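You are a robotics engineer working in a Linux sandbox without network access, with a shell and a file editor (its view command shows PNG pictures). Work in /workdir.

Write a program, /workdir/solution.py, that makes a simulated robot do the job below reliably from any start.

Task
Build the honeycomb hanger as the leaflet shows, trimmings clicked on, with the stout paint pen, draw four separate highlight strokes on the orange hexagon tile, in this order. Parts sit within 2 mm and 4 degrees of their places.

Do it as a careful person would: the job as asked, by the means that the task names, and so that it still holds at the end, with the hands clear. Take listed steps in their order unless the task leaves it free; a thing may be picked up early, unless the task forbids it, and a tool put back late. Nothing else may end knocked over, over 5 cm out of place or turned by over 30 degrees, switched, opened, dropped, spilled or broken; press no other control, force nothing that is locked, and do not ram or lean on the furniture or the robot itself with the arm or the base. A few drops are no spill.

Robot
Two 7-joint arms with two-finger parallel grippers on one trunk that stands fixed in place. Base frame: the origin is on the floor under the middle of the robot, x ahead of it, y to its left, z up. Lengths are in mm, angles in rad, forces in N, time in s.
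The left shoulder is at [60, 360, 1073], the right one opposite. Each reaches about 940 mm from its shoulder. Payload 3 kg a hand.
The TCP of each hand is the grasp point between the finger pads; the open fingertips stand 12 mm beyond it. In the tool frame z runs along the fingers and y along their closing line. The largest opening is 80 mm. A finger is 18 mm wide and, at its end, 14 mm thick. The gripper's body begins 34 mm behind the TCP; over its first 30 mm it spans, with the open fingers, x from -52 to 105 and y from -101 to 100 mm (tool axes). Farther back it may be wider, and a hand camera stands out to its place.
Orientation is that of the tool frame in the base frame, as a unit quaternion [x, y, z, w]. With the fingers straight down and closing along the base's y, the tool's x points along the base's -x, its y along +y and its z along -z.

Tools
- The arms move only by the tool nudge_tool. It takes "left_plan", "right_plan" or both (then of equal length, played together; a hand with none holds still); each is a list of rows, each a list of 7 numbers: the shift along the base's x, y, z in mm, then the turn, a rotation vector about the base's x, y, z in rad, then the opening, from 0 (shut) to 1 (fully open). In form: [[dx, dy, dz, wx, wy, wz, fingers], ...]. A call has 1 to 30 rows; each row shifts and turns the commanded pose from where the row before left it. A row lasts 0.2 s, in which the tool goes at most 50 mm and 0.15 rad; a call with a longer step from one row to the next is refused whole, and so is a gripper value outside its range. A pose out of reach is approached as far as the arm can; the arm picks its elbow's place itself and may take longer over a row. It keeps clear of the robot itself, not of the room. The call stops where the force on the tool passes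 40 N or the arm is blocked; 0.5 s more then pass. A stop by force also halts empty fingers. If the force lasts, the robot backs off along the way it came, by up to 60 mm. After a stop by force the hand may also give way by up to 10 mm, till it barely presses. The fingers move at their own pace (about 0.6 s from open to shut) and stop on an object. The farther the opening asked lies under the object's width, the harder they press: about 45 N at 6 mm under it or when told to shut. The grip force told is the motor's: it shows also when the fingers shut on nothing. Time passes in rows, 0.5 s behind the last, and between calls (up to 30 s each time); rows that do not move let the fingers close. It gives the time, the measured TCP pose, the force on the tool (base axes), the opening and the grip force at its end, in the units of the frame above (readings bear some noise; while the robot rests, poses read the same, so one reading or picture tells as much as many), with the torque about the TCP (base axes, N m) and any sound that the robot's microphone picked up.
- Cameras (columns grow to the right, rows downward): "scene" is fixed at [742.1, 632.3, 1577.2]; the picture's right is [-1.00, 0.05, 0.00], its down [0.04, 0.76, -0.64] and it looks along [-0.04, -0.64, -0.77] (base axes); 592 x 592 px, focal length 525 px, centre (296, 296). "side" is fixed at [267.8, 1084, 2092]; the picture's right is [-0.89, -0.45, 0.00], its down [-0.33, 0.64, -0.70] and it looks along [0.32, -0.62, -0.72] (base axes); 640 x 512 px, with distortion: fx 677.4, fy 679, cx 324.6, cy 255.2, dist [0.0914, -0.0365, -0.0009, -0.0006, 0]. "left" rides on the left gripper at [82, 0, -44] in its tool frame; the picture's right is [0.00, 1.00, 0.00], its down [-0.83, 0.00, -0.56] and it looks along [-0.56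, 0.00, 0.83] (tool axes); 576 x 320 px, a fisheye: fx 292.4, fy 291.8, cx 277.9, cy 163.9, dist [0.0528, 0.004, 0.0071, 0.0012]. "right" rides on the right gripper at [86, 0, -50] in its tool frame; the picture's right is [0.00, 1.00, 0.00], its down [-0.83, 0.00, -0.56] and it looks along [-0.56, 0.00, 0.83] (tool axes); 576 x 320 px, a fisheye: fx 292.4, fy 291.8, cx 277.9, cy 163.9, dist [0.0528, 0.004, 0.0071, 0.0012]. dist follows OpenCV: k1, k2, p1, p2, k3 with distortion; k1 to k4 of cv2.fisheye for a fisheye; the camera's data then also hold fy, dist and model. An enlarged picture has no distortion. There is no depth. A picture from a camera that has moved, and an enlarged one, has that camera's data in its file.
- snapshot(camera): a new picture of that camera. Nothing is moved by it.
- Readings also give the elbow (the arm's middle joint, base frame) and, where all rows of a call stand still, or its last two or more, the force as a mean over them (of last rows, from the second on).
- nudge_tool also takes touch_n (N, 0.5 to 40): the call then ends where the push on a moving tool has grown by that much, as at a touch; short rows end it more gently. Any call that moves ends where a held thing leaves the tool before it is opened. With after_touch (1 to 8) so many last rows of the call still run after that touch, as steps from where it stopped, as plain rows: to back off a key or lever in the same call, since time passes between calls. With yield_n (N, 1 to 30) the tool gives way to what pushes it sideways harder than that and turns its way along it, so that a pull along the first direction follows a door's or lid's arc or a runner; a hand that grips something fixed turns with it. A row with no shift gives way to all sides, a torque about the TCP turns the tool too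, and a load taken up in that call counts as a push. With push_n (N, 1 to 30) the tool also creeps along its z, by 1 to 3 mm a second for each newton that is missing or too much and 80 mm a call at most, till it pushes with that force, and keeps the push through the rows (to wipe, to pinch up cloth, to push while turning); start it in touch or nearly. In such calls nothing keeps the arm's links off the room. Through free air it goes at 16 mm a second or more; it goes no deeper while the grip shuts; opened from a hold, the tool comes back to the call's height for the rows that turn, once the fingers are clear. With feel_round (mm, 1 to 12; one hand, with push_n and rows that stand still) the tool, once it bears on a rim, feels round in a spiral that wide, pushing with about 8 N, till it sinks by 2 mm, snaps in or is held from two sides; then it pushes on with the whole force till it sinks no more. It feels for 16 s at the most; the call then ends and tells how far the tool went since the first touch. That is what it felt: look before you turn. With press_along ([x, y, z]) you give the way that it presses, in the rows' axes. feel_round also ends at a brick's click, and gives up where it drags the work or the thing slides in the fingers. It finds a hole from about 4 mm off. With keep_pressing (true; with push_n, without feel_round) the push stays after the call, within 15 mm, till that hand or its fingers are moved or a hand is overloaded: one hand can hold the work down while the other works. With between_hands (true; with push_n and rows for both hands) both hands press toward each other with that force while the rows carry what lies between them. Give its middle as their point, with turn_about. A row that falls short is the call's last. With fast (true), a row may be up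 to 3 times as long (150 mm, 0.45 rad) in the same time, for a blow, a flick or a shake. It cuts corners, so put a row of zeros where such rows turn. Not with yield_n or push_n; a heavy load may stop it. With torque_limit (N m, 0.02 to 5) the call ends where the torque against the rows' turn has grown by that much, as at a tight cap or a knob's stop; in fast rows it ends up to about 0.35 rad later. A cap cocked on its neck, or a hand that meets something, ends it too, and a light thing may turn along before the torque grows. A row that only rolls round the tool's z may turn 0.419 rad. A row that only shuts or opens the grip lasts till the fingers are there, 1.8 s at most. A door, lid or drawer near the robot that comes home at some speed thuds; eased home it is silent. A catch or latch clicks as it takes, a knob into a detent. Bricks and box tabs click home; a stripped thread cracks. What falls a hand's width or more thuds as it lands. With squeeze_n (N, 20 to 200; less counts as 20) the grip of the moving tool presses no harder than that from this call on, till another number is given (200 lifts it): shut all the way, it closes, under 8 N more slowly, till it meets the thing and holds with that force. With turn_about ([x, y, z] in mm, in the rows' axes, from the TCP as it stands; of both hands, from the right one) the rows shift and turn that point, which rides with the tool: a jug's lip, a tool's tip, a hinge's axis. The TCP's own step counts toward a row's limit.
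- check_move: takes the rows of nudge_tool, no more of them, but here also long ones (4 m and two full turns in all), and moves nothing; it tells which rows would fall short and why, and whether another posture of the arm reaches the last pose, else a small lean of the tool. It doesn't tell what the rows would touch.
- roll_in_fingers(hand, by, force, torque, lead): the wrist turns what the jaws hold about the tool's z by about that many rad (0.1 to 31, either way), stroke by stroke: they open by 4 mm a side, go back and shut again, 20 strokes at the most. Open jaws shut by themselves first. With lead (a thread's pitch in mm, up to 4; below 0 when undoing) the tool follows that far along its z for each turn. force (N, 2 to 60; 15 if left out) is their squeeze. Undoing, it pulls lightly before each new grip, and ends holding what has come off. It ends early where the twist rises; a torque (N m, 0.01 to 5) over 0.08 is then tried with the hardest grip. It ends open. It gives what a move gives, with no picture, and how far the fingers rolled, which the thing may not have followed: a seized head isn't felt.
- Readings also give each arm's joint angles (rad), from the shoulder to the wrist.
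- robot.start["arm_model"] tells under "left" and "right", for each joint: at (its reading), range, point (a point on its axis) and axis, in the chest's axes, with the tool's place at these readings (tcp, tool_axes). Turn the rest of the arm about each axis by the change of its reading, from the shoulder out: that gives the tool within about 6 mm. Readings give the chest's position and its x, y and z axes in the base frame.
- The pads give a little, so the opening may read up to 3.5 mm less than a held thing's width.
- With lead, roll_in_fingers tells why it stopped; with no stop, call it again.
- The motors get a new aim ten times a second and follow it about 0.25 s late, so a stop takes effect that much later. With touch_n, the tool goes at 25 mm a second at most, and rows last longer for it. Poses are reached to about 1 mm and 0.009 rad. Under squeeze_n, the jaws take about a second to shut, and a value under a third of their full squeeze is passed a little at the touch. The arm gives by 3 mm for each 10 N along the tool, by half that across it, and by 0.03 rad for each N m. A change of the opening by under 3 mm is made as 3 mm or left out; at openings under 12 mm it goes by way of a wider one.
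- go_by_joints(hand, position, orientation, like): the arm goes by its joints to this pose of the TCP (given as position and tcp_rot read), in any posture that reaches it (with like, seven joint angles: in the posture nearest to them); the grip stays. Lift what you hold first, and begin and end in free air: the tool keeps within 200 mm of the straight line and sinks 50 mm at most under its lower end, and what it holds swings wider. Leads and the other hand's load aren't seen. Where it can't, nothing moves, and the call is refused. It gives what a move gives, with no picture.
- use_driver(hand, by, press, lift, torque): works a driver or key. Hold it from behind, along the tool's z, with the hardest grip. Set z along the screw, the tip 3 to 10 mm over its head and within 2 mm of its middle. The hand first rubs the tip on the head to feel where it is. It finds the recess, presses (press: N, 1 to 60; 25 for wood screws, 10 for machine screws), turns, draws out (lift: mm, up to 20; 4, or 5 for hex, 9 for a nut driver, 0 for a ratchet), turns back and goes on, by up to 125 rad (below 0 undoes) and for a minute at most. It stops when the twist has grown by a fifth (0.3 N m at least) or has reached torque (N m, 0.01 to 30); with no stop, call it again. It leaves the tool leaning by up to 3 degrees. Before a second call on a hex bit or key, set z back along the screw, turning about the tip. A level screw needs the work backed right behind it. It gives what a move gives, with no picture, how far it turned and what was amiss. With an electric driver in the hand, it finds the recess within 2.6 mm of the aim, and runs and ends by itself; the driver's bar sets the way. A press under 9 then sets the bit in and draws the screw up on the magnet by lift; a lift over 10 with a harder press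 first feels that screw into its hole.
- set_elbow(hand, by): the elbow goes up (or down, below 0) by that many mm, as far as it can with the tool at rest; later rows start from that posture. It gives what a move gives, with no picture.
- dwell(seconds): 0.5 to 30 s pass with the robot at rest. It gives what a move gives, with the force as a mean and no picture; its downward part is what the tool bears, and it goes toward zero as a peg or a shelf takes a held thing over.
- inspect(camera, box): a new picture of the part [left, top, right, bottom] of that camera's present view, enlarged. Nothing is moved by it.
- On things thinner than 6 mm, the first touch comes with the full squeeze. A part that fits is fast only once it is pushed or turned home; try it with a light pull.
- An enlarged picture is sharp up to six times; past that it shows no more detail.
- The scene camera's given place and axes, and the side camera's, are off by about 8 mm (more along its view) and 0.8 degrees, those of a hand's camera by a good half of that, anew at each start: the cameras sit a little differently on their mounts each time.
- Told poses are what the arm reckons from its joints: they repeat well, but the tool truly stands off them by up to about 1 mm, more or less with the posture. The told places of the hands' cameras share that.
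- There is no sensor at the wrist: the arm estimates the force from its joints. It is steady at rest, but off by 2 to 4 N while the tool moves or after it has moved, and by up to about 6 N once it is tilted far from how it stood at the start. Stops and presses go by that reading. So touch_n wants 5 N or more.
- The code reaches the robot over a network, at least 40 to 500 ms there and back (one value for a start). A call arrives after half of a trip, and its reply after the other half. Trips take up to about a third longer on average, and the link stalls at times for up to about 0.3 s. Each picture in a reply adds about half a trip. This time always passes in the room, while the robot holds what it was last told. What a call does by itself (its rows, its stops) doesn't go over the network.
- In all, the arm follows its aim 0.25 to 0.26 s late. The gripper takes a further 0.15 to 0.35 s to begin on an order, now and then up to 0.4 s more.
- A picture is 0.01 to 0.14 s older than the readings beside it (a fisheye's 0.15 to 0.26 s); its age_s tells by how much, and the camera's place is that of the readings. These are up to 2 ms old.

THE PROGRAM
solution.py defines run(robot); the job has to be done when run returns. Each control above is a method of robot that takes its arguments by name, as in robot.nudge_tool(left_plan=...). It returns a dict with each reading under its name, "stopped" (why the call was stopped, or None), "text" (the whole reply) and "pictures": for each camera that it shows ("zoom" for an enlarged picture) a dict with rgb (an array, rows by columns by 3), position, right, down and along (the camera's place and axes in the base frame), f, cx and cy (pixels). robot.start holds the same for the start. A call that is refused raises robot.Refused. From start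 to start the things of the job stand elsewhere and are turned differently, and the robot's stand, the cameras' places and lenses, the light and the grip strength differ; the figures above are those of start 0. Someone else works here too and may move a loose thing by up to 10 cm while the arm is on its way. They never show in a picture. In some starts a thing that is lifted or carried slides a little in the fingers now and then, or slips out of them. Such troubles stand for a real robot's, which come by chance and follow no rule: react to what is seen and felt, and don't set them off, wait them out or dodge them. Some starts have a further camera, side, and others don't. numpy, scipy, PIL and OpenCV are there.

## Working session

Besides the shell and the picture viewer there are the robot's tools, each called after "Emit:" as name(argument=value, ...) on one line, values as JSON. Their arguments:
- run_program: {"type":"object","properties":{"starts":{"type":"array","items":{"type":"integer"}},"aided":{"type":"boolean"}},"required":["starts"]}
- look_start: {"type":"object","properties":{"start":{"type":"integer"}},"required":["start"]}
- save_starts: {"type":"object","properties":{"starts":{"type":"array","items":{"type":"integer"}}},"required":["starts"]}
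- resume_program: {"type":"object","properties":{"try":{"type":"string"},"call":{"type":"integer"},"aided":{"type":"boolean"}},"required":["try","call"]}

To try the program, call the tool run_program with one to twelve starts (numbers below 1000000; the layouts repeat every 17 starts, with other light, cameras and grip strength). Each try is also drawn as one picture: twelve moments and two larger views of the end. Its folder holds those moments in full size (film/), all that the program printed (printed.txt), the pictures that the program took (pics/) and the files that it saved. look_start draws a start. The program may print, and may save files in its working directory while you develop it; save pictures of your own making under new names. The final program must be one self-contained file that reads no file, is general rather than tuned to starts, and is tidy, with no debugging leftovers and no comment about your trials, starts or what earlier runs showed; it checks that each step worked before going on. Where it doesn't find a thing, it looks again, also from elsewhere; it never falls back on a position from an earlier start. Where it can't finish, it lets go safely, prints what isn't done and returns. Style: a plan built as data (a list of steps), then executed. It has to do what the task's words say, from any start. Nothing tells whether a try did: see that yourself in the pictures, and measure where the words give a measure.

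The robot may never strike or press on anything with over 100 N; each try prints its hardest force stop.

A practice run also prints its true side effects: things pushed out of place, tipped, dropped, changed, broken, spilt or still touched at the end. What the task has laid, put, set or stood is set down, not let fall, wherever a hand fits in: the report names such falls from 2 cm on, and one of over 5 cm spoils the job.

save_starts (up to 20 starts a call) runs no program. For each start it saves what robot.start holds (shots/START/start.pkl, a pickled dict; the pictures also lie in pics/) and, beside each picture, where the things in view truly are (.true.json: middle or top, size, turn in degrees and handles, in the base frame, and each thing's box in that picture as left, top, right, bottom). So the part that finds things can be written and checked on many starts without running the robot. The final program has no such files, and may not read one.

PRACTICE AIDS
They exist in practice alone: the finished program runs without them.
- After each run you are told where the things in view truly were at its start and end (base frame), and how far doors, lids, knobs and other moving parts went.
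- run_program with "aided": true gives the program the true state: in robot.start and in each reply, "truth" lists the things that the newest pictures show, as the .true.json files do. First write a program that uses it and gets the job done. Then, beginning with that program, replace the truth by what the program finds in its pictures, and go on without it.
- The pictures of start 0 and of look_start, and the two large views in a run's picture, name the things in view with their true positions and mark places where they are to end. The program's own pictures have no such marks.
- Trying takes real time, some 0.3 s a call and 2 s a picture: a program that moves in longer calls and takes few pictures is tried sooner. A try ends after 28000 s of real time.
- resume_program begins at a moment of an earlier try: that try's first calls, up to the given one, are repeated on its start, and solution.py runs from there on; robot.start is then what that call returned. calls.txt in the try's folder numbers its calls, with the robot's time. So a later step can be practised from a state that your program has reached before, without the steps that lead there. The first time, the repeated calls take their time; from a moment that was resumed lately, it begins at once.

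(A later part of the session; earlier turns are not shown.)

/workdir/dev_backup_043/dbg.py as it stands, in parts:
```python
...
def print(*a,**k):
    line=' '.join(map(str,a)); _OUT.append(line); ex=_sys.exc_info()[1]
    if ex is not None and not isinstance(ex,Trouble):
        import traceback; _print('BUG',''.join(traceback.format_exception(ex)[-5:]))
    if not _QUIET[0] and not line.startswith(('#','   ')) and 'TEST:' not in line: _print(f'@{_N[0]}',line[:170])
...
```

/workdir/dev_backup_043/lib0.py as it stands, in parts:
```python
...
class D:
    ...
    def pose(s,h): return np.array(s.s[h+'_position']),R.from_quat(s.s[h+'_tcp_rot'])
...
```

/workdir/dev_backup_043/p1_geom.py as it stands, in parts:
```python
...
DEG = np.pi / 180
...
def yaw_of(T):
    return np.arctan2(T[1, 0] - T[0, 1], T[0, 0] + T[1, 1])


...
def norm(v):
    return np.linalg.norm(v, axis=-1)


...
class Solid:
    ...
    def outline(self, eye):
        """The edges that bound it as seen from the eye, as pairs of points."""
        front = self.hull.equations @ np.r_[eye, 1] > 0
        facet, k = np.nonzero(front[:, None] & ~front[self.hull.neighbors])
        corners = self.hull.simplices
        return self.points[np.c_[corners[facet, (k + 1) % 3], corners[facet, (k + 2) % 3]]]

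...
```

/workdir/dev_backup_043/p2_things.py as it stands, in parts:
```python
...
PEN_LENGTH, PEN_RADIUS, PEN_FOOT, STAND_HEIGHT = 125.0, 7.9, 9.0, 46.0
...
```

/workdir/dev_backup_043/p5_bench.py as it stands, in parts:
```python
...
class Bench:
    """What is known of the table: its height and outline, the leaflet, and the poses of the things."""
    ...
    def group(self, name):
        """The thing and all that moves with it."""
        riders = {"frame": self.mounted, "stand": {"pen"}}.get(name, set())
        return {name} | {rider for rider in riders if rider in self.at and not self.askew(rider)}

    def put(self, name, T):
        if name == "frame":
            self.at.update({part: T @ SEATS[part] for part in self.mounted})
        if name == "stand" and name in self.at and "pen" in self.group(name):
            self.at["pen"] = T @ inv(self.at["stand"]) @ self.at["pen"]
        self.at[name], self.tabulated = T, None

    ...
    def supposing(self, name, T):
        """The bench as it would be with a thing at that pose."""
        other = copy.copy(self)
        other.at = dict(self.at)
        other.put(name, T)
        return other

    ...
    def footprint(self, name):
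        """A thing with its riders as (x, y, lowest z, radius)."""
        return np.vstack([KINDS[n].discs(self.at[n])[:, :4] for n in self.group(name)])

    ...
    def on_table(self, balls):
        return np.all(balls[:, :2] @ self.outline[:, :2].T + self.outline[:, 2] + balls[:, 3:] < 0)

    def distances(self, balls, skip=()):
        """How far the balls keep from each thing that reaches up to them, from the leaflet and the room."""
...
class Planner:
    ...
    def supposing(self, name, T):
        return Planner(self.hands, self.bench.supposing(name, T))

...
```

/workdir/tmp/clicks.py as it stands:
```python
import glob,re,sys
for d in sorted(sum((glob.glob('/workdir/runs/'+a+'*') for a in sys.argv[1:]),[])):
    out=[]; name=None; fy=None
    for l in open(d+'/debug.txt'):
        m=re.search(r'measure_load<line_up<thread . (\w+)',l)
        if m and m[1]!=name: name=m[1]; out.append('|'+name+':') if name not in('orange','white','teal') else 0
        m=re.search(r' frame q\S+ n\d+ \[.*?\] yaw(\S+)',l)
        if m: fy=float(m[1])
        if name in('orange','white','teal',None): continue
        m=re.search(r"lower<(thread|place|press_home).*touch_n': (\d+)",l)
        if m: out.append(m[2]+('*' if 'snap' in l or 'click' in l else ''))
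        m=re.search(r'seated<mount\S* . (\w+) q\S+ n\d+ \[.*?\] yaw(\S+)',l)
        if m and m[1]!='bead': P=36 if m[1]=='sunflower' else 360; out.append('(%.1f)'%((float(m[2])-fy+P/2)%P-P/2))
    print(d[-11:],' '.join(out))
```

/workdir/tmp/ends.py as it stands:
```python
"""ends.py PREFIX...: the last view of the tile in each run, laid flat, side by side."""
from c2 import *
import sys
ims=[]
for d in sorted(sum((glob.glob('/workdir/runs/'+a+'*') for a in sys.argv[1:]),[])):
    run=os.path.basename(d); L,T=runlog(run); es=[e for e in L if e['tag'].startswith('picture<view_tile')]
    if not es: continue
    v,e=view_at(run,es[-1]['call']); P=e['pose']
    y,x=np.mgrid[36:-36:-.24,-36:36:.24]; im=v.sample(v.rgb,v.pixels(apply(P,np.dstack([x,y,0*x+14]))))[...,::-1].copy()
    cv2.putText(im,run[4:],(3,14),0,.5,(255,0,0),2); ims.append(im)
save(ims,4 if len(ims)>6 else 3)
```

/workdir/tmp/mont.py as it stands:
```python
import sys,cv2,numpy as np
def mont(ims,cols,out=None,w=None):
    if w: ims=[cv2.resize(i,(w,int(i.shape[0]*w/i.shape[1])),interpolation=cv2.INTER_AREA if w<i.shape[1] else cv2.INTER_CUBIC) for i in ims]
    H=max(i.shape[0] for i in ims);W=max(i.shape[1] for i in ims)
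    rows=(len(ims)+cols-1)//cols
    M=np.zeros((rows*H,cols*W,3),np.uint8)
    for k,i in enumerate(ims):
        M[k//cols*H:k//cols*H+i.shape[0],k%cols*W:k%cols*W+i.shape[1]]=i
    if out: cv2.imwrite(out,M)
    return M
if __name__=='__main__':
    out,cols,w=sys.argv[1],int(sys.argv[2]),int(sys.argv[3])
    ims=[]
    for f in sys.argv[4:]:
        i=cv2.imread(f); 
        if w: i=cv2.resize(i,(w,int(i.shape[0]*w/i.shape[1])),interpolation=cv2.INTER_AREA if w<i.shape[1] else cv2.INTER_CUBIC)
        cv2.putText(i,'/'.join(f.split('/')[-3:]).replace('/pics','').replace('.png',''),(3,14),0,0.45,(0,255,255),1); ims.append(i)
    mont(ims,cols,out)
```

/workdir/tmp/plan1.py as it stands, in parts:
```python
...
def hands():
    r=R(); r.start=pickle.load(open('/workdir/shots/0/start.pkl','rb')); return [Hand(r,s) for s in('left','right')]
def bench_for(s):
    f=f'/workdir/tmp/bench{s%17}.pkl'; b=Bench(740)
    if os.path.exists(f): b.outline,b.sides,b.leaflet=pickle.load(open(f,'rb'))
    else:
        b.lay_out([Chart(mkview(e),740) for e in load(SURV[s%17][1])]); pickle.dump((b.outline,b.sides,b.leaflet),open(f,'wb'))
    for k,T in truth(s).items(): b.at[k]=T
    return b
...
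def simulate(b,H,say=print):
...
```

Emit:
run_program(starts=[1001,1002,1003,1004,1005,1006,1007,1008,1009,1010,1011,1012])

```text
start 1001: the program ran to its end; ended at 535 s after 294 calls; force stops 0; side effects: none; picture: runs/044_start1001/film.png
truly, at the start (base frame, mm): honeycomb frame middle [845.0, 23.0, 753.0], turned -165.0 degrees; teal hexagon tile middle [673.0, -330.0, 747.0], turned 112.0 degrees; orange hexagon tile middle [746.0, 240.0, 747.0], turned -3.0 degrees; white hexagon tile middle [671.0, -6.0, 747.0], turned 6.0 degrees; red bead middle [627.0, 168.0, 747.0], turned -12.0 degrees; small sunflower middle [672.0, -143.0, 747.0], turned 103.0 degrees; gingham bow middle [602.0, -102.0, 748.0], turned 101.0 degrees; resin bee middle [853.0, 314.0, 747.0], turned -33.0 degrees; stout paint pen middle [776.0, -299.0, 811.0], turned -100.0 degrees; pen stand middle [775.0, -300.0, 763.0], turned -100.0 degrees
truly, at the end (base frame, mm): honeycomb frame middle [674.0, -16.0, 753.0], turned -166.0 degrees; teal hexagon tile middle [726.0, 17.0, 753.0], turned 75.0 degrees; orange hexagon tile middle [660.0, 35.0, 753.0], turned -166.0 degrees; white hexagon tile middle [612.0, -13.0, 753.0], turned 15.0 degrees; red bead middle [666.0, 14.0, 767.0], turned -18.0 degrees; small sunflower middle [612.0, -13.0, 768.0], turned 122.0 degrees; gingham bow middle [677.0, -29.0, 768.0], turned -166.0 degrees; resin bee middle [726.0, 17.0, 768.0], turned -164.0 degrees; stout paint pen middle [777.0, -299.0, 812.0], turned -101.0 degrees; pen stand middle [776.0, -299.0, 763.0], turned -100.0 degrees
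@294 done

start 1002: the program ran to its end; ended at 533 s after 311 calls; force stops 0; side effects: none; picture: runs/044_start1002/film.png
truly, at the start (base frame, mm): honeycomb frame middle [771.0, 68.0, 753.0], turned 2.0 degrees; teal hexagon tile middle [784.0, -407.0, 747.0], turned 106.0 degrees; orange hexagon tile middle [820.0, 255.0, 747.0], turned -13.0 degrees; white hexagon tile middle [649.0, 259.0, 747.0], turned -110.0 degrees; red bead middle [743.0, 229.0, 747.0], turned -46.0 degrees; small sunflower middle [738.0, -101.0, 747.0], turned 85.0 degrees; gingham bow middle [896.0, -174.0, 748.0], turned 124.0 degrees; resin bee middle [687.0, -95.0, 747.0], turned 79.0 degrees; stout paint pen middle [707.0, -205.0, 811.0], turned -82.0 degrees; pen stand middle [707.0, -206.0, 763.0], turned -82.0 degrees
truly, at the end (base frame, mm): honeycomb frame middle [670.0, 38.0, 753.0], turned 2.0 degrees; teal hexagon tile middle [612.0, 18.0, 753.0], turned 122.0 degrees; orange hexagon tile middle [673.0, -15.0, 753.0], turned 2.0 degrees; white hexagon tile middle [730.0, 22.0, 753.0], turned -118.0 degrees; red bead middle [671.0, 7.0, 767.0], turned -43.0 degrees; small sunflower middle [730.0, 22.0, 768.0], turned 111.0 degrees; gingham bow middle [670.0, 52.0, 768.0], turned 3.0 degrees; resin bee middle [612.0, 17.0, 768.0], turned 2.0 degrees; stout paint pen middle [709.0, -206.0, 812.0], turned -67.0 degrees; pen stand middle [709.0, -207.0, 763.0], turned -83.0 degrees
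@151 click the bee on: the bee slipped out of the fingers
@151 the bee fell
@311 done

start 1003: the program ran to its end; ended at 757 s after 353 calls; force stops 0; side effects: none; picture: runs/044_start1003/film.png
truly, at the start (base frame, mm): honeycomb frame middle [775.0, 27.0, 753.0], turned -138.0 degrees; teal hexagon tile middle [808.0, -454.0, 747.0], turned 72.0 degrees; orange hexagon tile middle [672.0, 268.0, 747.0], turned -52.0 degrees; white hexagon tile middle [856.0, 298.0, 747.0], turned -22.0 degrees; red bead middle [839.0, 191.0, 747.0], turned 76.0 degrees; small sunflower middle [808.0, -161.0, 747.0], turned -70.0 degrees; gingham bow middle [929.0, -320.0, 748.0], turned 37.0 degrees; resin bee middle [736.0, 346.0, 747.0], turned 31.0 degrees; stout paint pen middle [820.0, -326.0, 811.0], turned -100.0 degrees
truly, at the end (base frame, mm): honeycomb frame middle [698.0, -30.0, 753.0], turned -126.0 degrees; teal hexagon tile middle [717.0, 29.0, 753.0], turned 54.0 degrees; orange hexagon tile middle [654.0, 0.0, 753.0], turned -126.0 degrees; white hexagon tile middle [647.0, -66.0, 753.0], turned -6.0 degrees; red bead middle [673.0, -12.0, 767.0], turned 70.0 degrees; small sunflower middle [648.0, -67.0, 768.0], turned -54.0 degrees; gingham bow middle [708.0, -38.0, 768.0], turned -125.0 degrees; resin bee middle [717.0, 29.0, 768.0], turned -126.0 degrees; stout paint pen middle [812.0, -333.0, 812.0], turned -105.0 degrees
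truly, parts that move: top drawer tower drawer slides from 0 (shut) to 304 (open) mm: 0 at the start, 0 to 0 on the way, 0 at the end
@353 done

start 1004: the program ran to its end; ended at 547 s after 314 calls; force stops 0; side effects: none; picture: runs/044_start1004/film.png
truly, at the start (base frame, mm): honeycomb frame middle [743.0, 27.0, 753.0], turned -82.0 degrees; teal hexagon tile middle [648.0, -302.0, 747.0], turned 93.0 degrees; orange hexagon tile middle [692.0, 266.0, 747.0], turned 164.0 degrees; white hexagon tile middle [761.0, 362.0, 747.0], turned 64.0 degrees; red bead middle [718.0, 190.0, 747.0], turned -65.0 degrees; small sunflower middle [790.0, -200.0, 747.0], turned 29.0 degrees; gingham bow middle [702.0, -134.0, 748.0], turned 16.0 degrees; resin bee middle [823.0, 241.0, 747.0], turned 120.0 degrees; stout paint pen middle [816.0, -307.0, 811.0], turned -78.0 degrees; pen stand middle [816.0, -308.0, 763.0], turned -78.0 degrees
truly, at the end (base frame, mm): honeycomb frame middle [688.0, 64.0, 753.0], turned -84.0 degrees; teal hexagon tile middle [663.0, 121.0, 753.0], turned 96.0 degrees; orange hexagon tile middle [635.0, 58.0, 753.0], turned -83.0 degrees; white hexagon tile middle [675.0, 4.0, 753.0], turned 36.0 degrees; red bead middle [657.0, 61.0, 767.0], turned -70.0 degrees; small sunflower middle [675.0, 4.0, 768.0], turned 61.0 degrees; gingham bow middle [701.0, 65.0, 768.0], turned -83.0 degrees; resin bee middle [663.0, 121.0, 768.0], turned -84.0 degrees; stout paint pen middle [818.0, -307.0, 812.0], turned -83.0 degrees
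@83 lay the teal tile into the frame: the right hand did not get there (stopped in row 23 (right hand): the held thing left the tool; the commanded pose is now the measured o
@84 the teal tile fell
@314 done

start 1005: the program ran to its end; ended at 497 s after 261 calls; force stops 0; side effects: none; picture: runs/044_start1005/film.png
truly, at the start (base frame, mm): honeycomb frame middle [819.0, -61.0, 753.0], turned -97.0 degrees; teal hexagon tile middle [620.0, -8.0, 747.0], turned -45.0 degrees; orange hexagon tile middle [753.0, 400.0, 747.0], turned -147.0 degrees; white hexagon tile middle [601.0, 146.0, 747.0], turned -109.0 degrees; red bead middle [762.0, 266.0, 747.0], turned -141.0 degrees; small sunflower middle [697.0, 207.0, 747.0], turned -112.0 degrees; gingham bow middle [658.0, -138.0, 748.0], turned 22.0 degrees; resin bee middle [682.0, 296.0, 747.0], turned -14.0 degrees; stout paint pen middle [781.0, -257.0, 811.0], turned -129.0 degrees; pen stand middle [780.0, -257.0, 763.0], turned -129.0 degrees
truly, at the end (base frame, mm): honeycomb frame middle [732.0, 55.0, 753.0], turned -98.0 degrees; teal hexagon tile middle [720.0, 117.0, 753.0], turned -37.0 degrees; orange hexagon tile middle [679.0, 62.0, 753.0], turned -97.0 degrees; white hexagon tile middle [705.0, -1.0, 753.0], turned -97.0 degrees; red bead middle [701.0, 59.0, 767.0], turned -137.0 degrees; small sunflower middle [705.0, -1.0, 768.0], turned -133.0 degrees; gingham bow middle [745.0, 53.0, 768.0], turned -96.0 degrees; resin bee middle [721.0, 116.0, 768.0], turned -97.0 degrees; stout paint pen middle [781.0, -257.0, 812.0], turned -129.0 degrees
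@261 done

start 1006: the program ran to its end; ended at 436 s after 260 calls; force stops 0; side effects: none; picture: runs/044_start1006/film.png
truly, at the start (base frame, mm): honeycomb frame middle [822.0, -57.0, 753.0], turned -84.0 degrees; teal hexagon tile middle [762.0, -262.0, 747.0], turned 76.0 degrees; orange hexagon tile middle [682.0, 139.0, 747.0], turned -151.0 degrees; white hexagon tile middle [892.0, 159.0, 747.0], turned 109.0 degrees; red bead middle [630.0, -45.0, 747.0], turned 42.0 degrees; small sunflower middle [658.0, -259.0, 747.0], turned 66.0 degrees; gingham bow middle [849.0, -271.0, 748.0], turned 86.0 degrees; resin bee middle [644.0, -138.0, 747.0], turned 62.0 degrees; stout paint pen middle [822.0, -380.0, 811.0], turned -103.0 degrees; pen stand middle [821.0, -380.0, 763.0], turned -103.0 degrees
truly, at the end (base frame, mm): honeycomb frame middle [748.0, -85.0, 753.0], turned -96.0 degrees; teal hexagon tile middle [735.0, -25.0, 753.0], turned 84.0 degrees; orange hexagon tile middle [695.0, -80.0, 753.0], turned -96.0 degrees; white hexagon tile middle [723.0, -142.0, 753.0], turned 84.0 degrees; red bead middle [717.0, -82.0, 767.0], turned 46.0 degrees; small sunflower middle [723.0, -142.0, 768.0], turned 83.0 degrees; gingham bow middle [761.0, -86.0, 768.0], turned -97.0 degrees; resin bee middle [735.0, -25.0, 768.0], turned -96.0 degrees; stout paint pen middle [823.0, -379.0, 812.0], turned -104.0 degrees
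@260 done

start 1007: the program ran to its end; ended at 577 s after 295 calls; force stops 0; side effects: none; picture: runs/044_start1007/film.png
truly, at the start (base frame, mm): honeycomb frame middle [781.0, 107.0, 753.0], turned -2.0 degrees; teal hexagon tile middle [713.0, -60.0, 747.0], turned 51.0 degrees; orange hexagon tile middle [911.0, 321.0, 747.0], turned -70.0 degrees; white hexagon tile middle [725.0, 315.0, 747.0], turned -73.0 degrees; red bead middle [772.0, 498.0, 747.0], turned 178.0 degrees; small sunflower middle [862.0, -81.0, 747.0], turned -36.0 degrees; gingham bow middle [618.0, -61.0, 748.0], turned 0.0 degrees; resin bee middle [805.0, 359.0, 747.0], turned -53.0 degrees; stout paint pen middle [697.0, -262.0, 811.0], turned -109.0 degrees; pen stand middle [696.0, -262.0, 763.0], turned -109.0 degrees
truly, at the end (base frame, mm): honeycomb frame middle [658.0, 77.0, 753.0], turned -14.0 degrees; teal hexagon tile middle [596.0, 72.0, 753.0], turned 46.0 degrees; orange hexagon tile middle [646.0, 26.0, 753.0], turned -13.0 degrees; white hexagon tile middle [710.0, 45.0, 753.0], turned -73.0 degrees; red bead middle [651.0, 47.0, 767.0], turned 129.0 degrees; small sunflower middle [711.0, 45.0, 768.0], turned -13.0 degrees; gingham bow middle [661.0, 90.0, 768.0], turned -13.0 degrees; resin bee middle [596.0, 73.0, 768.0], turned -14.0 degrees; stout paint pen middle [697.0, -263.0, 812.0], turned -103.0 degrees; pen stand middle [696.0, -262.0, 763.0], turned -109.0 degrees
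truly, parts that move: top drawer tower drawer slides from 0 (shut) to 304 (open) mm: 0 at the start, 0 to 0 on the way, 0 at the end
@295 done

start 1008: the program ran to its end; ended at 604 s after 365 calls; force stops 0; side effects: none; picture: runs/044_start1008/film.png
truly, at the start (base frame, mm): honeycomb frame middle [821.0, -96.0, 753.0], turned -94.0 degrees; teal hexagon tile middle [703.0, -341.0, 747.0], turned -89.0 degrees; orange hexagon tile middle [774.0, 299.0, 747.0], turned 7.0 degrees; white hexagon tile middle [789.0, 80.0, 747.0], turned -27.0 degrees; red bead middle [858.0, 155.0, 747.0], turned -45.0 degrees; small sunflower middle [642.0, -170.0, 747.0], turned -40.0 degrees; gingham bow middle [650.0, -83.0, 748.0], turned 139.0 degrees; resin bee middle [631.0, 44.0, 747.0], turned -144.0 degrees; stout paint pen middle [866.0, -356.0, 811.0], turned -128.0 degrees; pen stand middle [865.0, -356.0, 763.0], turned -128.0 degrees
truly, at the end (base frame, mm): honeycomb frame middle [715.0, -28.0, 753.0], turned -107.0 degrees; teal hexagon tile middle [714.0, 34.0, 753.0], turned -106.0 degrees; orange hexagon tile middle [665.0, -13.0, 753.0], turned -106.0 degrees; white hexagon tile middle [681.0, -79.0, 753.0], turned 14.0 degrees; red bead middle [686.0, -19.0, 767.0], turned -51.0 degrees; small sunflower middle [681.0, -79.0, 768.0], turned -34.0 degrees; gingham bow middle [728.0, -32.0, 768.0], turned -107.0 degrees; resin bee middle [714.0, 34.0, 768.0], turned -106.0 degrees; stout paint pen middle [867.0, -356.0, 812.0], turned -139.0 degrees
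@169 click the sunflower on: the sunflower does not sit right on its peg
@229 click the bee on: the bee does not sit right on its peg
@294 draw stroke 1: the right hand did not get there (stopped in row 7 (right hand): the held thing left the tool; the commanded pose is now the measured one)
@295 the pen fell
@365 done

start 1009: the program ran to its end; ended at 538 s after 341 calls; force stops 0; side effects: none; picture: runs/044_start1009/film.png
truly, at the start (base frame, mm): honeycomb frame middle [828.0, 84.0, 753.0], turned -83.0 degrees; teal hexagon tile middle [674.0, 3.0, 747.0], turned -180.0 degrees; orange hexagon tile middle [852.0, 272.0, 747.0], turned -73.0 degrees; white hexagon tile middle [635.0, 110.0, 747.0], turned -138.0 degrees; red bead middle [762.0, 275.0, 747.0], turned 2.0 degrees; small sunflower middle [757.0, -235.0, 747.0], turned 142.0 degrees; gingham bow middle [686.0, -96.0, 748.0], turned 62.0 degrees; resin bee middle [924.0, 377.0, 747.0], turned -63.0 degrees; stout paint pen middle [787.0, -325.0, 811.0], turned -127.0 degrees; pen stand middle [786.0, -326.0, 763.0], turned -127.0 degrees
truly, at the end (base frame, mm): honeycomb frame middle [687.0, 163.0, 753.0], turned -83.0 degrees; teal hexagon tile middle [661.0, 219.0, 753.0], turned 158.0 degrees; orange hexagon tile middle [635.0, 155.0, 753.0], turned -83.0 degrees; white hexagon tile middle [676.0, 102.0, 753.0], turned -82.0 degrees; red bead middle [656.0, 159.0, 767.0], turned -1.0 degrees; small sunflower middle [676.0, 102.0, 768.0], turned 170.0 degrees; gingham bow middle [701.0, 164.0, 768.0], turned -82.0 degrees; resin bee middle [661.0, 219.0, 768.0], turned -82.0 degrees; stout paint pen middle [788.0, -325.0, 812.0], turned -127.0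 degrees
truly, parts that move: top drawer tower drawer slides from 0 (shut) to 304 (open) mm: 0 at the start, 0 to 0 on the way, 0 at the end
@264 draw stroke 1: the pen has slid in the fingers
@341 done

start 1010: the program ran to its end; ended at 437 s after 272 calls; force stops 0; side effects: none; picture: runs/044_start1010/film.png
truly, at the start (base frame, mm): honeycomb frame middle [825.0, 7.0, 753.0], turned 106.0 degrees; teal hexagon tile middle [710.0, -186.0, 747.0], turned -179.0 degrees; orange hexagon tile middle [678.0, 357.0, 747.0], turned 9.0 degrees; white hexagon tile middle [590.0, 174.0, 747.0], turned -35.0 degrees; red bead middle [628.0, 71.0, 747.0], turned 104.0 degrees; small sunflower middle [596.0, -50.0, 747.0], turned -125.0 degrees; gingham bow middle [681.0, -273.0, 748.0], turned 115.0 degrees; resin bee middle [712.0, 222.0, 747.0], turned -131.0 degrees; stout paint pen middle [832.0, -304.0, 811.0], turned -66.0 degrees; pen stand middle [831.0, -305.0, 763.0], turned -66.0 degrees
truly, at the end (base frame, mm): honeycomb frame middle [695.0, 35.0, 753.0], turned 105.0 degrees; teal hexagon tile middle [729.0, -17.0, 753.0], turned 166.0 degrees; orange hexagon tile middle [746.0, 50.0, 753.0], turned 106.0 degrees; white hexagon tile middle [698.0, 97.0, 753.0], turned -15.0 degrees; red bead middle [725.0, 44.0, 767.0], turned 110.0 degrees; small sunflower middle [698.0, 97.0, 768.0], turned -109.0 degrees; gingham bow middle [682.0, 32.0, 768.0], turned 106.0 degrees; resin bee middle [729.0, -17.0, 768.0], turned 105.0 degrees; stout paint pen middle [832.0, -305.0, 812.0], turned -81.0 degrees
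@272 done

start 1011: the program ran to its end; ended at 494 s after 275 calls; force stops 0; side effects: none; picture: runs/044_start1011/film.png
truly, at the start (base frame, mm): honeycomb frame middle [837.0, -68.0, 753.0], turned -85.0 degrees; teal hexagon tile middle [665.0, -336.0, 747.0], turned -167.0 degrees; orange hexagon tile middle [752.0, 300.0, 747.0], turned -167.0 degrees; white hexagon tile middle [757.0, 184.0, 747.0], turned 153.0 degrees; red bead middle [585.0, 131.0, 747.0], turned 169.0 degrees; small sunflower middle [612.0, -91.0, 747.0], turned 113.0 degrees; gingham bow middle [773.0, -497.0, 748.0], turned -57.0 degrees; resin bee middle [658.0, 18.0, 747.0], turned -129.0 degrees; stout paint pen middle [772.0, -359.0, 811.0], turned -102.0 degrees; pen stand middle [771.0, -359.0, 763.0], turned -102.0 degrees
truly, at the end (base frame, mm): honeycomb frame middle [702.0, -18.0, 753.0], turned -85.0 degrees; teal hexagon tile middle [678.0, 39.0, 753.0], turned -146.0 degrees; orange hexagon tile middle [649.0, -24.0, 753.0], turned -85.0 degrees; white hexagon tile middle [689.0, -79.0, 753.0], turned 155.0 degrees; red bead middle [671.0, -21.0, 767.0], turned 139.0 degrees; small sunflower middle [689.0, -79.0, 768.0], turned 130.0 degrees; gingham bow middle [716.0, -17.0, 768.0], turned -85.0 degrees; resin bee middle [678.0, 39.0, 768.0], turned -86.0 degrees; stout paint pen middle [773.0, -359.0, 812.0], turned -101.0 degrees; pen stand middle [771.0, -359.0, 763.0], turned -102.0 degrees
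@275 done

start 1012: the program ran to its end; ended at 472 s after 295 calls; force stops 0; side effects: none; picture: runs/044_start1012/film.png
truly, at the start (base frame, mm): honeycomb frame middle [734.0, 28.0, 753.0], turned -59.0 degrees; teal hexagon tile middle [851.0, -399.0, 747.0], turned -86.0 degrees; orange hexagon tile middle [608.0, 238.0, 747.0], turned -172.0 degrees; white hexagon tile middle [758.0, 362.0, 747.0], turned 123.0 degrees; red bead middle [740.0, 205.0, 747.0], turned 23.0 degrees; small sunflower middle [617.0, -218.0, 747.0], turned 85.0 degrees; gingham bow middle [922.0, -239.0, 748.0], turned 45.0 degrees; resin bee middle [641.0, 336.0, 747.0], turned -179.0 degrees; stout paint pen middle [748.0, -247.0, 811.0], turned -97.0 degrees; pen stand middle [747.0, -248.0, 763.0], turned -97.0 degrees
truly, at the end (base frame, mm): honeycomb frame middle [682.0, 28.0, 753.0], turned -59.0 degrees; teal hexagon tile middle [635.0, 68.0, 753.0], turned -59.0 degrees; orange hexagon tile middle [637.0, 0.0, 753.0], turned -58.0 degrees; white hexagon tile middle [697.0, -32.0, 753.0], turned 122.0 degrees; red bead middle [656.0, 12.0, 767.0], turned 13.0 degrees; small sunflower middle [697.0, -33.0, 768.0], turned 84.0 degrees; gingham bow middle [694.0, 35.0, 768.0], turned -58.0 degrees; resin bee middle [635.0, 68.0, 768.0], turned -59.0 degrees; stout paint pen middle [746.0, -243.0, 812.0], turned -91.0 degrees; pen stand middle [745.0, -243.0, 763.0], turned -106.0 degrees
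@295 done
```

```bash
cd /workdir; show(){ awk -F'[# ]' -v a=$2 -v b=$3 '/^#/{n=$2} n>=a && n<=b' runs/$1/debug.txt | cut -c1-170 | sed 's/stops so far.*//'; }; python3 tmp/clicks.py 044; show 044_start1008 156 170; echo; show 044_start1008 214 230; python3 tmp/ends.py 044
```

```text
4_start1001 |bead: 8 15 32* |sunflower: 8 15* (-0.2) |bee: 8 15 (1.4) 32* (1.4) |bow: 8 15* (-0.4)
4_start1002 |bead: 8 15 32* |sunflower: 8 15* (0.3) |bee: 8 15 (-0.1) 32* (-0.1) |bow: 8 15 (0.6) 32* (0.6)
4_start1003 |bead: 8 15 32* |sunflower: 8 15 (-0.1) 32* (-0.1) |bee: 8 15 (-0.4) 32* (-0.3) |bow: 8 15 (1.3) 32* (1.3)
4_start1004 |bead: 8 15* |sunflower: 8 15 (1.1) 32* (1.1) |bee: 8 15 (-0.1) 32* (-0.1) |bow: 8 15 (0.7) 32* (0.8)
4_start1005 |bead: 8 15* |sunflower: 8 15 (0.6) 32* (0.5) |bee: 8 15 (0.6) 32* (0.5) |bow: 8 15 (1.1) 32* (1.1)
4_start1006 |bead: 8 15* |sunflower: 8 15* (-0.5) |bee: 8 15 (0.3) 32* (0.3) |bow: 8* (-0.9)
4_start1007 |bead: 8 15* |sunflower: 8 15* (0.8) |bee: 8 15 (-0.2) 32* (-0.2) |bow: 8 15 (0.5) 32* (0.5)
4_start1008 |bead: 8 15 32* |sunflower: 8 15 (2.5) 8 15 (-0.2) 32* (0.1) |bee: 8 15 (3.0) 8 15 (0.2) 32* (0.2) |bow: 8 15 (0.1) 32* (-0.2)
4_start1009 |bead: 8 15 32* |sunflower: 8 15* (0.2) |bee: 8 15 (0.3) 32* (0.3) |bow: 8 15 (0.3) 32* (0.4)
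4_start1010 |bead: 8 15 32* |sunflower: 8 15* (1.7) |bee: 8 15 (-0.3) 32* (-0.6) |bow: 8 15 (0.6) 32* (0.5)
4_start1011 |bead: 8 15 32* |sunflower: 8 15* (-0.9) |bee: 8 15 (-1.3) 32* (-1.1) |bow: 8 15 (-0.3) 32* (-0.3)
4_start1012 |bead: 8 15* |sunflower: 8 15* (-1.0) |bee: 8 15 (-0.2) 32* (-0.2) |bow: 8* (0.4)
#156 L60 measure_load<take_up<_slide_up r sunflower q0.99 n0 [ 642.4 -170.3  740.2] yaw-4.4 lean1.3 d0.4  0.1s
#157 t273 carry<place<mount r 11r  -> [678.5 -75.9 793.9] [91.8  0. ] gap 13.8 38 F [-1.1  0.3  0.6]  
#158 L61 measure_load<line_up<thread r sunflower q0.98 n0 [678.7 -75.5 777.8] yaw1.2 lean0.9 d0.5  0.1s
#159 L62 sight<sight_frame<line_up r frame q0.90 n0 [694.7 -19.7 740.7] yaw-106.3 lean0.0 d0.5  0.1s
#160 t275 approach<_approach<thread r 3r  -> [678.2 -77.5 791.1] [92.4  1.1] gap 13.8 38 F [-0.8 -0.4  2.1]  
#161 t276 approach<_approach<thread r 3r  -> [677.9 -76.4 788.7] [92.4  1.1] gap 13.8 38 F [-0.8 -0.4  2.1]  
#162 t277 approach<_approach<thread r 4r  -> [677.9 -77.2 785.1] [92.4  0.5] gap 13.8 38 F [-0.6  0.2  0.9]  
   approach miss [ 0.03 -0.31 -0.2 ] [ 0.13 -0.28] held [-0.4  -0.25 16.07]
#163 t280 lower<thread<wrapped r 15r {'touch_n': 8} -> [677.9 -77.3 777.4] [92.4  0.5] gap 13.8 37 F [0.  0.4 2.2] TOUCH 
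#164 t284 lower<place<mount r 24r {'touch_n': 15} -> [678.2 -77.1 777.2] [92.1  0.8] gap 13.8 38 F [-0.2  1.   2.9] TOUCH 
#165 t286 grip<let_go<place r 5r  -> [677.2 -77.3 776.9] [92.1  0.8] gap 27.8 0 F [0.2 1.1 2.5]  
#166 t288 let_go<place<mount r 6r  -> [677.8 -77.5 842.1] [92.1  0.8] gap 27.8 0 F [-0.5 -0.4  0.7]  
#167 L63 sight<sight_frame<seated r frame q0.90 n0 [694.6 -20.7 740.4] yaw-106.5 lean0.0 d1.0  0.1s
#168 L64 seated<mount<attempt r sunflower q0.98 n0 [677.7 -77.2 761.4] yaw-104.0 lean0.4 d0.6  0.1s
#169 L65 sight<mount<attempt r sunflower q0.97 n0 [677.7 -77.1 761.4] yaw-103.9 lean0.4 d1.0  0.3s
click the sunflower on: the sunflower does not sit right on its peg
#170 t290 clear_hands<attempt<run r 5r  -> [677.3 -77.6 915.1] [92.1  0.8] gap 27.8 0 F [ 0.3 -1.2  1.2]  

#214 L79 sight<take<fetch l bee q0.98 n0 [611.8  49.9 740.6] yaw-143.1 lean0.6 d0.7  0.2s
#215 t360 grip<take<fetch l 5r  -> [611.6  49.9 756.8] [-143.2    0.1] gap 17.5 37 F [ 0.6 -0.4 -0.4]  
#216 L80 measure_load<take_up<_slide_up l bee q0.98 n0 [611.7  50.  740.6] yaw-143.2 lean0.3 d0.3  0.1s
#217 t364 carry<place<mount l 12r  -> [711.5  35.3 793.8] [-106.6   -0.3] gap 17.5 37 F [0.7 0.2 0.6]  
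#218 L81 measure_load<line_up<thread l bee q0.98 n0 [711.2  35.8 777.6] yaw-114.1 lean1.0 d0.4  0.1s
#219 L82 sight<sight_frame<line_up l frame q0.89 n0 [695.3 -20.8 739.9] yaw-106.2 lean0.2 d0.7  0.1s
#220 t366 approach<_approach<thread l 3r  -> [712.   36.4 790.6] [-98.8   0.4] gap 17.5 37 F [0.5 0.1 0.7]  
#221 t367 approach<_approach<thread l 4r  -> [712.4  35.2 787.3] [-98.8  -0.1] gap 17.5 38 F [0.7 0.7 1. ]  
#222 t368 approach<_approach<thread l 3r  -> [712.8  35.1 784.9] [-98.8  -0.3] gap 17.5 38 F [1.2 0.6 1.5]  
   approach miss [ 0.6  -0.31  0.38] [-0.07 -0.3 ] held [ 0.3  -0.47 16.17]
#223 t371 lower<thread<wrapped l 15r {'touch_n': 8} -> [712.6  35.4 778.2] [-98.4  -0.1] gap 17.5 38 F [1.3 0.3 1.5] TOUCH 
#224 t374 lower<place<mount l 27r {'touch_n': 15} -> [712.8  35.3 778.1] [-98.4  -0.1] gap 17.5 38 F [1.  0.8 2.6] TOUCH 
#225 t376 grip<let_go<place l 5r  -> [712.6  35.6 777.7] [-98.3   0.2] gap 30.6 0 F [1.5 0.5 0.9]  
#226 t378 let_go<place<mount l 6r  -> [711.8  36.1 842.6] [-98.3   0.2] gap 30.6 0 F [ 1.3  0.2 -0.7]  
#227 L83 sight<sight_frame<seated l frame q0.96 n0 [695.5 -21.3 740. ] yaw-106.5 lean0.2 d0.5  0.1s
#228 L84 seated<mount<attempt l bee q0.98 n0 [712.3  35.8 762.3] yaw-103.5 lean0.4 d1.1  0.2s
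#229 L85 sight<mount<attempt l bee q0.97 n0 [712.4  36.1 762.9] yaw-103.5 lean0.5 d3.1  0.2s
click the bee on: the bee does not sit right on its peg
#230 t381 clear_hands<attempt<run l 5r  -> [712.5  36.  915. ] [-98.4   0.4] gap 30.6 0 F [-0.1  0.  -0.7]  
```

View /workdir/tmp/a.png

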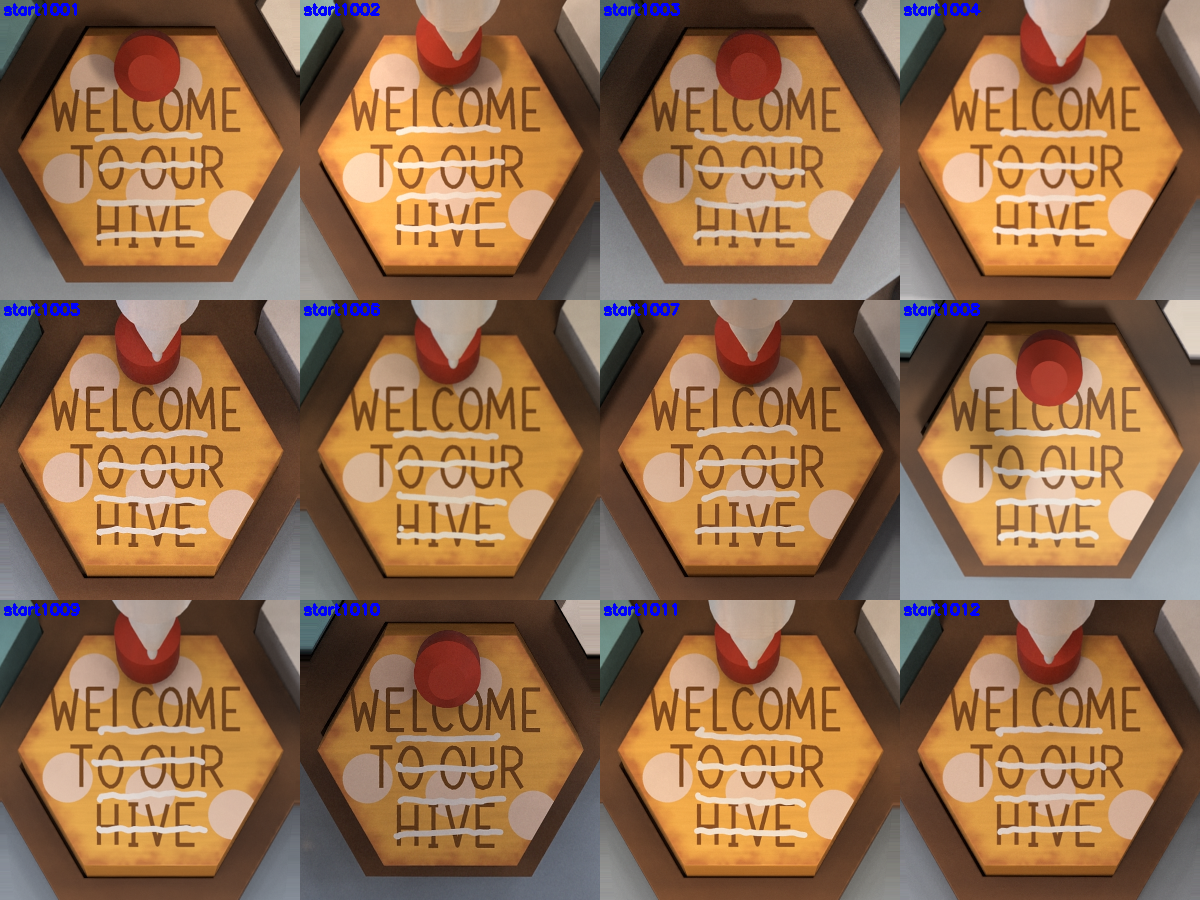

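```bash
cd /workdir && cat tmp/plan1.py; cat tmp/common.py | head -30; python3 - <<'E'
import cv2,numpy as np,glob
ims=[cv2.resize(cv2.imread(glob.glob(f'/workdir/shots/{s}/pics/*scene.png')[0]),(230,230),interpolation=cv2.INTER_AREA) for s in range(17)]
ims.append(0*ims[0]); cv2.imwrite('/workdir/tmp/a.png',np.vstack([np.hstack(ims[k:k+6]) for k in (0,6,12)]))
E
```

```text
from common import *
import time
class R: pass
def hands():
    r=R(); r.start=pickle.load(open('/workdir/shots/0/start.pkl','rb')); return [Hand(r,s) for s in('left','right')]
def bench_for(s):
    f=f'/workdir/tmp/bench{s%17}.pkl'; b=Bench(740)
    if os.path.exists(f): b.outline,b.sides,b.leaflet=pickle.load(open(f,'rb'))
    else:
        b.lay_out([Chart(mkview(e),740) for e in load(SURV[s%17][1])]); pickle.dump((b.outline,b.sides,b.leaflet),open(f,'wb'))
    for k,T in truth(s).items(): b.at[k]=T
    return b
def show(m,b):
    A=b.at[m.name]; return '%s[%s h%d t%d%s lift%d] (%d,%d)->(%d,%d) turn %d'%(m.name,m.hold.hand.side[0],wrap(m.hold.stance[3])/DEG,m.hold.grip.tilt/DEG,' ROUGH'*m.hold.grip.rough,m.lift,*A[:2,3],*m.goal[:2,3],wrap(yaw_of(m.goal)-yaw_of(A))/DEG)
def simulate(b,H,say=print):
    P=Planner(H,b); n=0
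    for _ in range(8):
        m=P.frame_move()
        if m is None: break
        say('   ',show(m,b)); b.put(m.name,m.goal); n+=1
        if m.name=='frame': break
    for k in ('orange','white','teal','bead','sunflower','bee','bow'):
        for _ in range(6):
            pair=P.mounting(k)
            if pair: break
            m=P.way_for(k)
            if m is None: raise Trouble('stuck at '+k)
            say('   ',show(m,b)); b.put(m.name,m.goal); n+=1
        else: raise Trouble('loop at '+k)
        a,c=pair; load_=(k,inv(tool_pose(a.stance))@b.at[k]); lift=42
        b.forget(k); rt=P.route(a.hand,a.stance,raised(c.stance,lift-SEATS[k][2,3]),a.stance[2]+np.array(LIFTS),a.grip.width,load_)
        if rt[0][2]>a.stance[2]+50: say('      carry',k,'high',int(rt[0][2]-a.stance[2]))
        b.put(k,b.seat(k)); b.mounted=b.mounted|{k}
    assert P.drawing()
    return n
if __name__=='__main__':
    H=hands()
    for s in range(17):
        b=bench_for(s); t=time.time()
        near=-b.outline[np.argmin(b.outline[:,0])][2]*-1
        print(s,'near %d'%near,'sides',np.round(b.sides),'leaflet',b.leaflet[0][:2,3].round(),round(yaw_of(b.leaflet[0])/DEG),round(b.leaflet[1]))
        try: simulate(b,H)
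        except Trouble as e: print('   FAIL',e)
        print('    %.1fs'%(time.time()-t))
import pickle,sys,cv2,numpy as np,glob,os
sys.path.insert(0,'/workdir/tmp'); sys.path.insert(0,'/workdir')
from mont import mont
src=''.join(open(f).read() for f in sorted(glob.glob('/workdir/dev/p[0-9]*_*.py')))
exec(compile(src,'src','exec'),globals())
def mkview(e,corr=None):
    v=View(dict(rgb=e['rgb'],f=e['f'],cx=e['centre'][0]+.5,cy=e['centre'][1]+.5),e['told'],e['correction'] if corr is None else corr,[(finger_shape(e['gap']),e['tool'])])
    v.tool=e['tool']; v.mount=e['mount']; v.hand=e['hand']; v.tag=e['tag']; v.gap=e['gap']
    return v
def load(run): return pickle.load(open(f'/workdir/runs/{run}/log.pkl','rb'))
LAY=pickle.load(open('/workdir/tmp/layouts.pkl','rb'))
NAMES={'honeycomb frame':'frame','teal hexagon tile':'teal','orange hexagon tile':'orange','white hexagon tile':'white','red bead':'bead','small sunflower':'sunflower','gingham bow':'bow','resin bee':'bee','stout paint pen':'pen','pen stand':'stand'}
def truth(start):
    out={}
    for n,t in LAY[start%17].items():
        T=pose(t['centre'][0],t['centre'][1],t['foot_top_z'][0],t['yaw']*DEG); k=NAMES[n]
        if k=='frame': T=T@pose(0,-19.3)
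        if k=='bow': T=T@pose(0,11.7)
        out[k]=T
    if 'stand' not in out: out['stand']=out['pen'].copy(); out['stand'][2,3]=740
    return out
SURV=[(s,f'008_start{s}') for s in range(17,23)]+[(s,f'009_start{s}') for s in range(23,34)]
def fingercal(e):
    v=mkview(e,np.eye(4)); v.hiders=[]
    sh=Shape(lines=apply(inv(e['mount']),pad_edges(e['gap'])),step=.5); T=v.told
    for shift,turn in ((14,.001),(3,.005)):
        g=locate(v,sh,T,np.r_[3*[8],3*[turn]],(shift,)*3); T=g.pose
    return inv(g.pose)@v.told,g.quality
```

View /workdir/tmp/a.png

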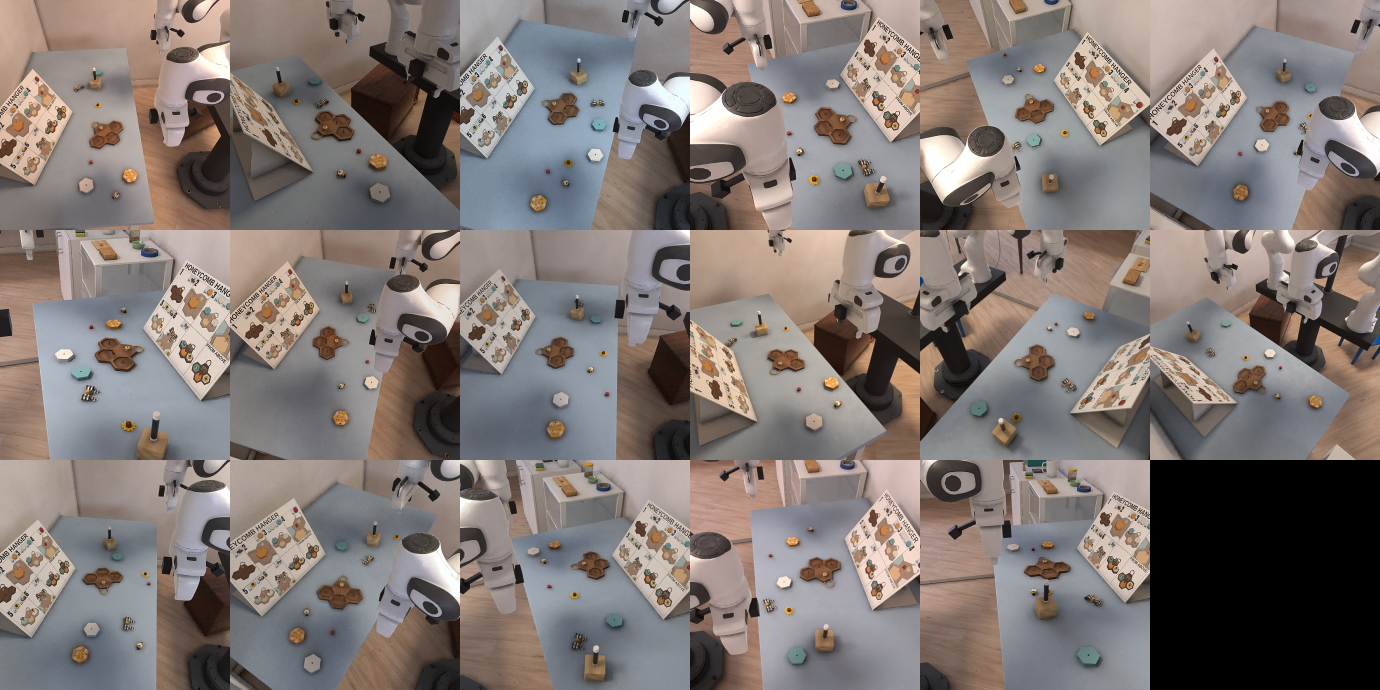

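```bash
cd /workdir/tmp && cat > synth.py <<'E'
from plan1 import *
import collections
H=hands(); B=[bench_for(s) for s in range(17)]
def gaps(b):
    out={}
    for k in b.at:
        if k=='pen': continue
        d=b.distances(b.footprint(k),b.group(k)); out[k]=(min(v for n,v in d.items() if n not in('leaflet','room')),d['leaflet'],max((b.footprint(k)[:,:2]@b.outline[:,:2].T+b.outline[:,2]+b.footprint(k)[:,3:]).max(1)))
    return out
def case(seed,gap=18):
    rng=np.random.default_rng(seed); b0=B[rng.integers(17)]; b=Bench(740); b.outline,b.sides,b.leaflet=b0.outline,b0.sides,b0.leaflet
    for k in ['frame','stand','orange','white','teal','bow','sunflower','bee','bead']:
        for _ in range(500):
            T0=B[rng.integers(17)].at[k]; xy=T0[:2,3]+rng.normal(0,25,2)
            T=pose(*xy,740,rng.uniform(-np.pi,np.pi)); o=b.supposing(k,T); f=o.footprint(k); d=o.distances(f,{k})
            if min(norm(xy-h.shoulder[:2]) for h in H)<875 and min(v for n,v in d.items() if n!='room')>gap and o.on_table(f+[0,0,0,5]): break
        b.put(k,T)
        if k=='stand': b.put('pen',T@pose(z=PEN_FOOT))
    return b
if __name__=='__main__':
    if len(sys.argv)==1:
        G=[gaps(b) for b in B]
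        for k in G[0]: print(k,'gap',np.sort([round(g[k][0]) for g in G])[:4],'leaflet',np.sort([round(g[k][1]) for g in G])[:3],'edge',np.sort([round(-g[k][2]) for g in G])[:3],'reach',np.sort([round(min(norm(b.at[k][:2,3]-h.shoulder[:2]) for h in H)) for b in B])[-3:])
    elif len(sys.argv)==2:
        b=case(int(sys.argv[1])); print({k:(*T[:2,3].round().astype(int).tolist(),round(yaw_of(T)/DEG)) for k,T in b.at.items()}, b.leaflet[0][:2,3].round()); print(simulate(b,H))
    else:
        for seed in range(int(sys.argv[1]),int(sys.argv[2])):
            b=case(seed); t=time.time()
            try: r=simulate(b,H,lambda *a:0)
            except (Trouble,AssertionError) as e: r='FAIL '+repr(e)
            print(seed,r,'%.0fs'%(time.time()-t),flush=True)
E
python3 synth.py; (OMP_NUM_THREADS=1 timeout 550 python3 synth.py 0 150 > s0.txt &  OMP_NUM_THREADS=1 timeout 550 python3 synth.py 150 300 > s1.txt; wait); cat s0.txt s1.txt | wc -l; grep FAIL s0.txt s1.txt
```

```text
frame gap [32 45 46 47] leaflet [18 35 44] edge [56 76 79] reach [842 848 857]
teal gap [29 35 35 36] leaflet [ 58 121 152] edge [16 22 63] reach [779 792 855]
orange gap [42 46 48 52] leaflet [49 69 95] edge [26 42 58] reach [767 797 852]
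white gap [46 47 48 50] leaflet [ 33 136 137] edge [ 2  8 53] reach [781 798 856]
bead gap [34 42 42 46] leaflet [127 166 177] edge [25 30 35] reach [725 797 824]
sunflower gap [22 23 30 34] leaflet [ 82  83 100] edge [24 39 40] reach [768 774 849]
bow gap [29 30 32 34] leaflet [36 37 61] edge [20 24 46] reach [864 864 887]
bee gap [23 34 45 50] leaflet [ 57 119 123] edge [49 49 64] reach [772 794 864]
stand gap [22 37 39 40] leaflet [48 92 94] edge [ 91  94 125] reach [773 800 805]
222
s0.txt:108 FAIL Trouble('stuck at orange') 12s
s1.txt:155 FAIL Trouble('stuck at bow') 32s
s1.txt:157 FAIL Trouble('loop at teal') 48s
s1.txt:194 FAIL Trouble('stuck at teal') 9s
```

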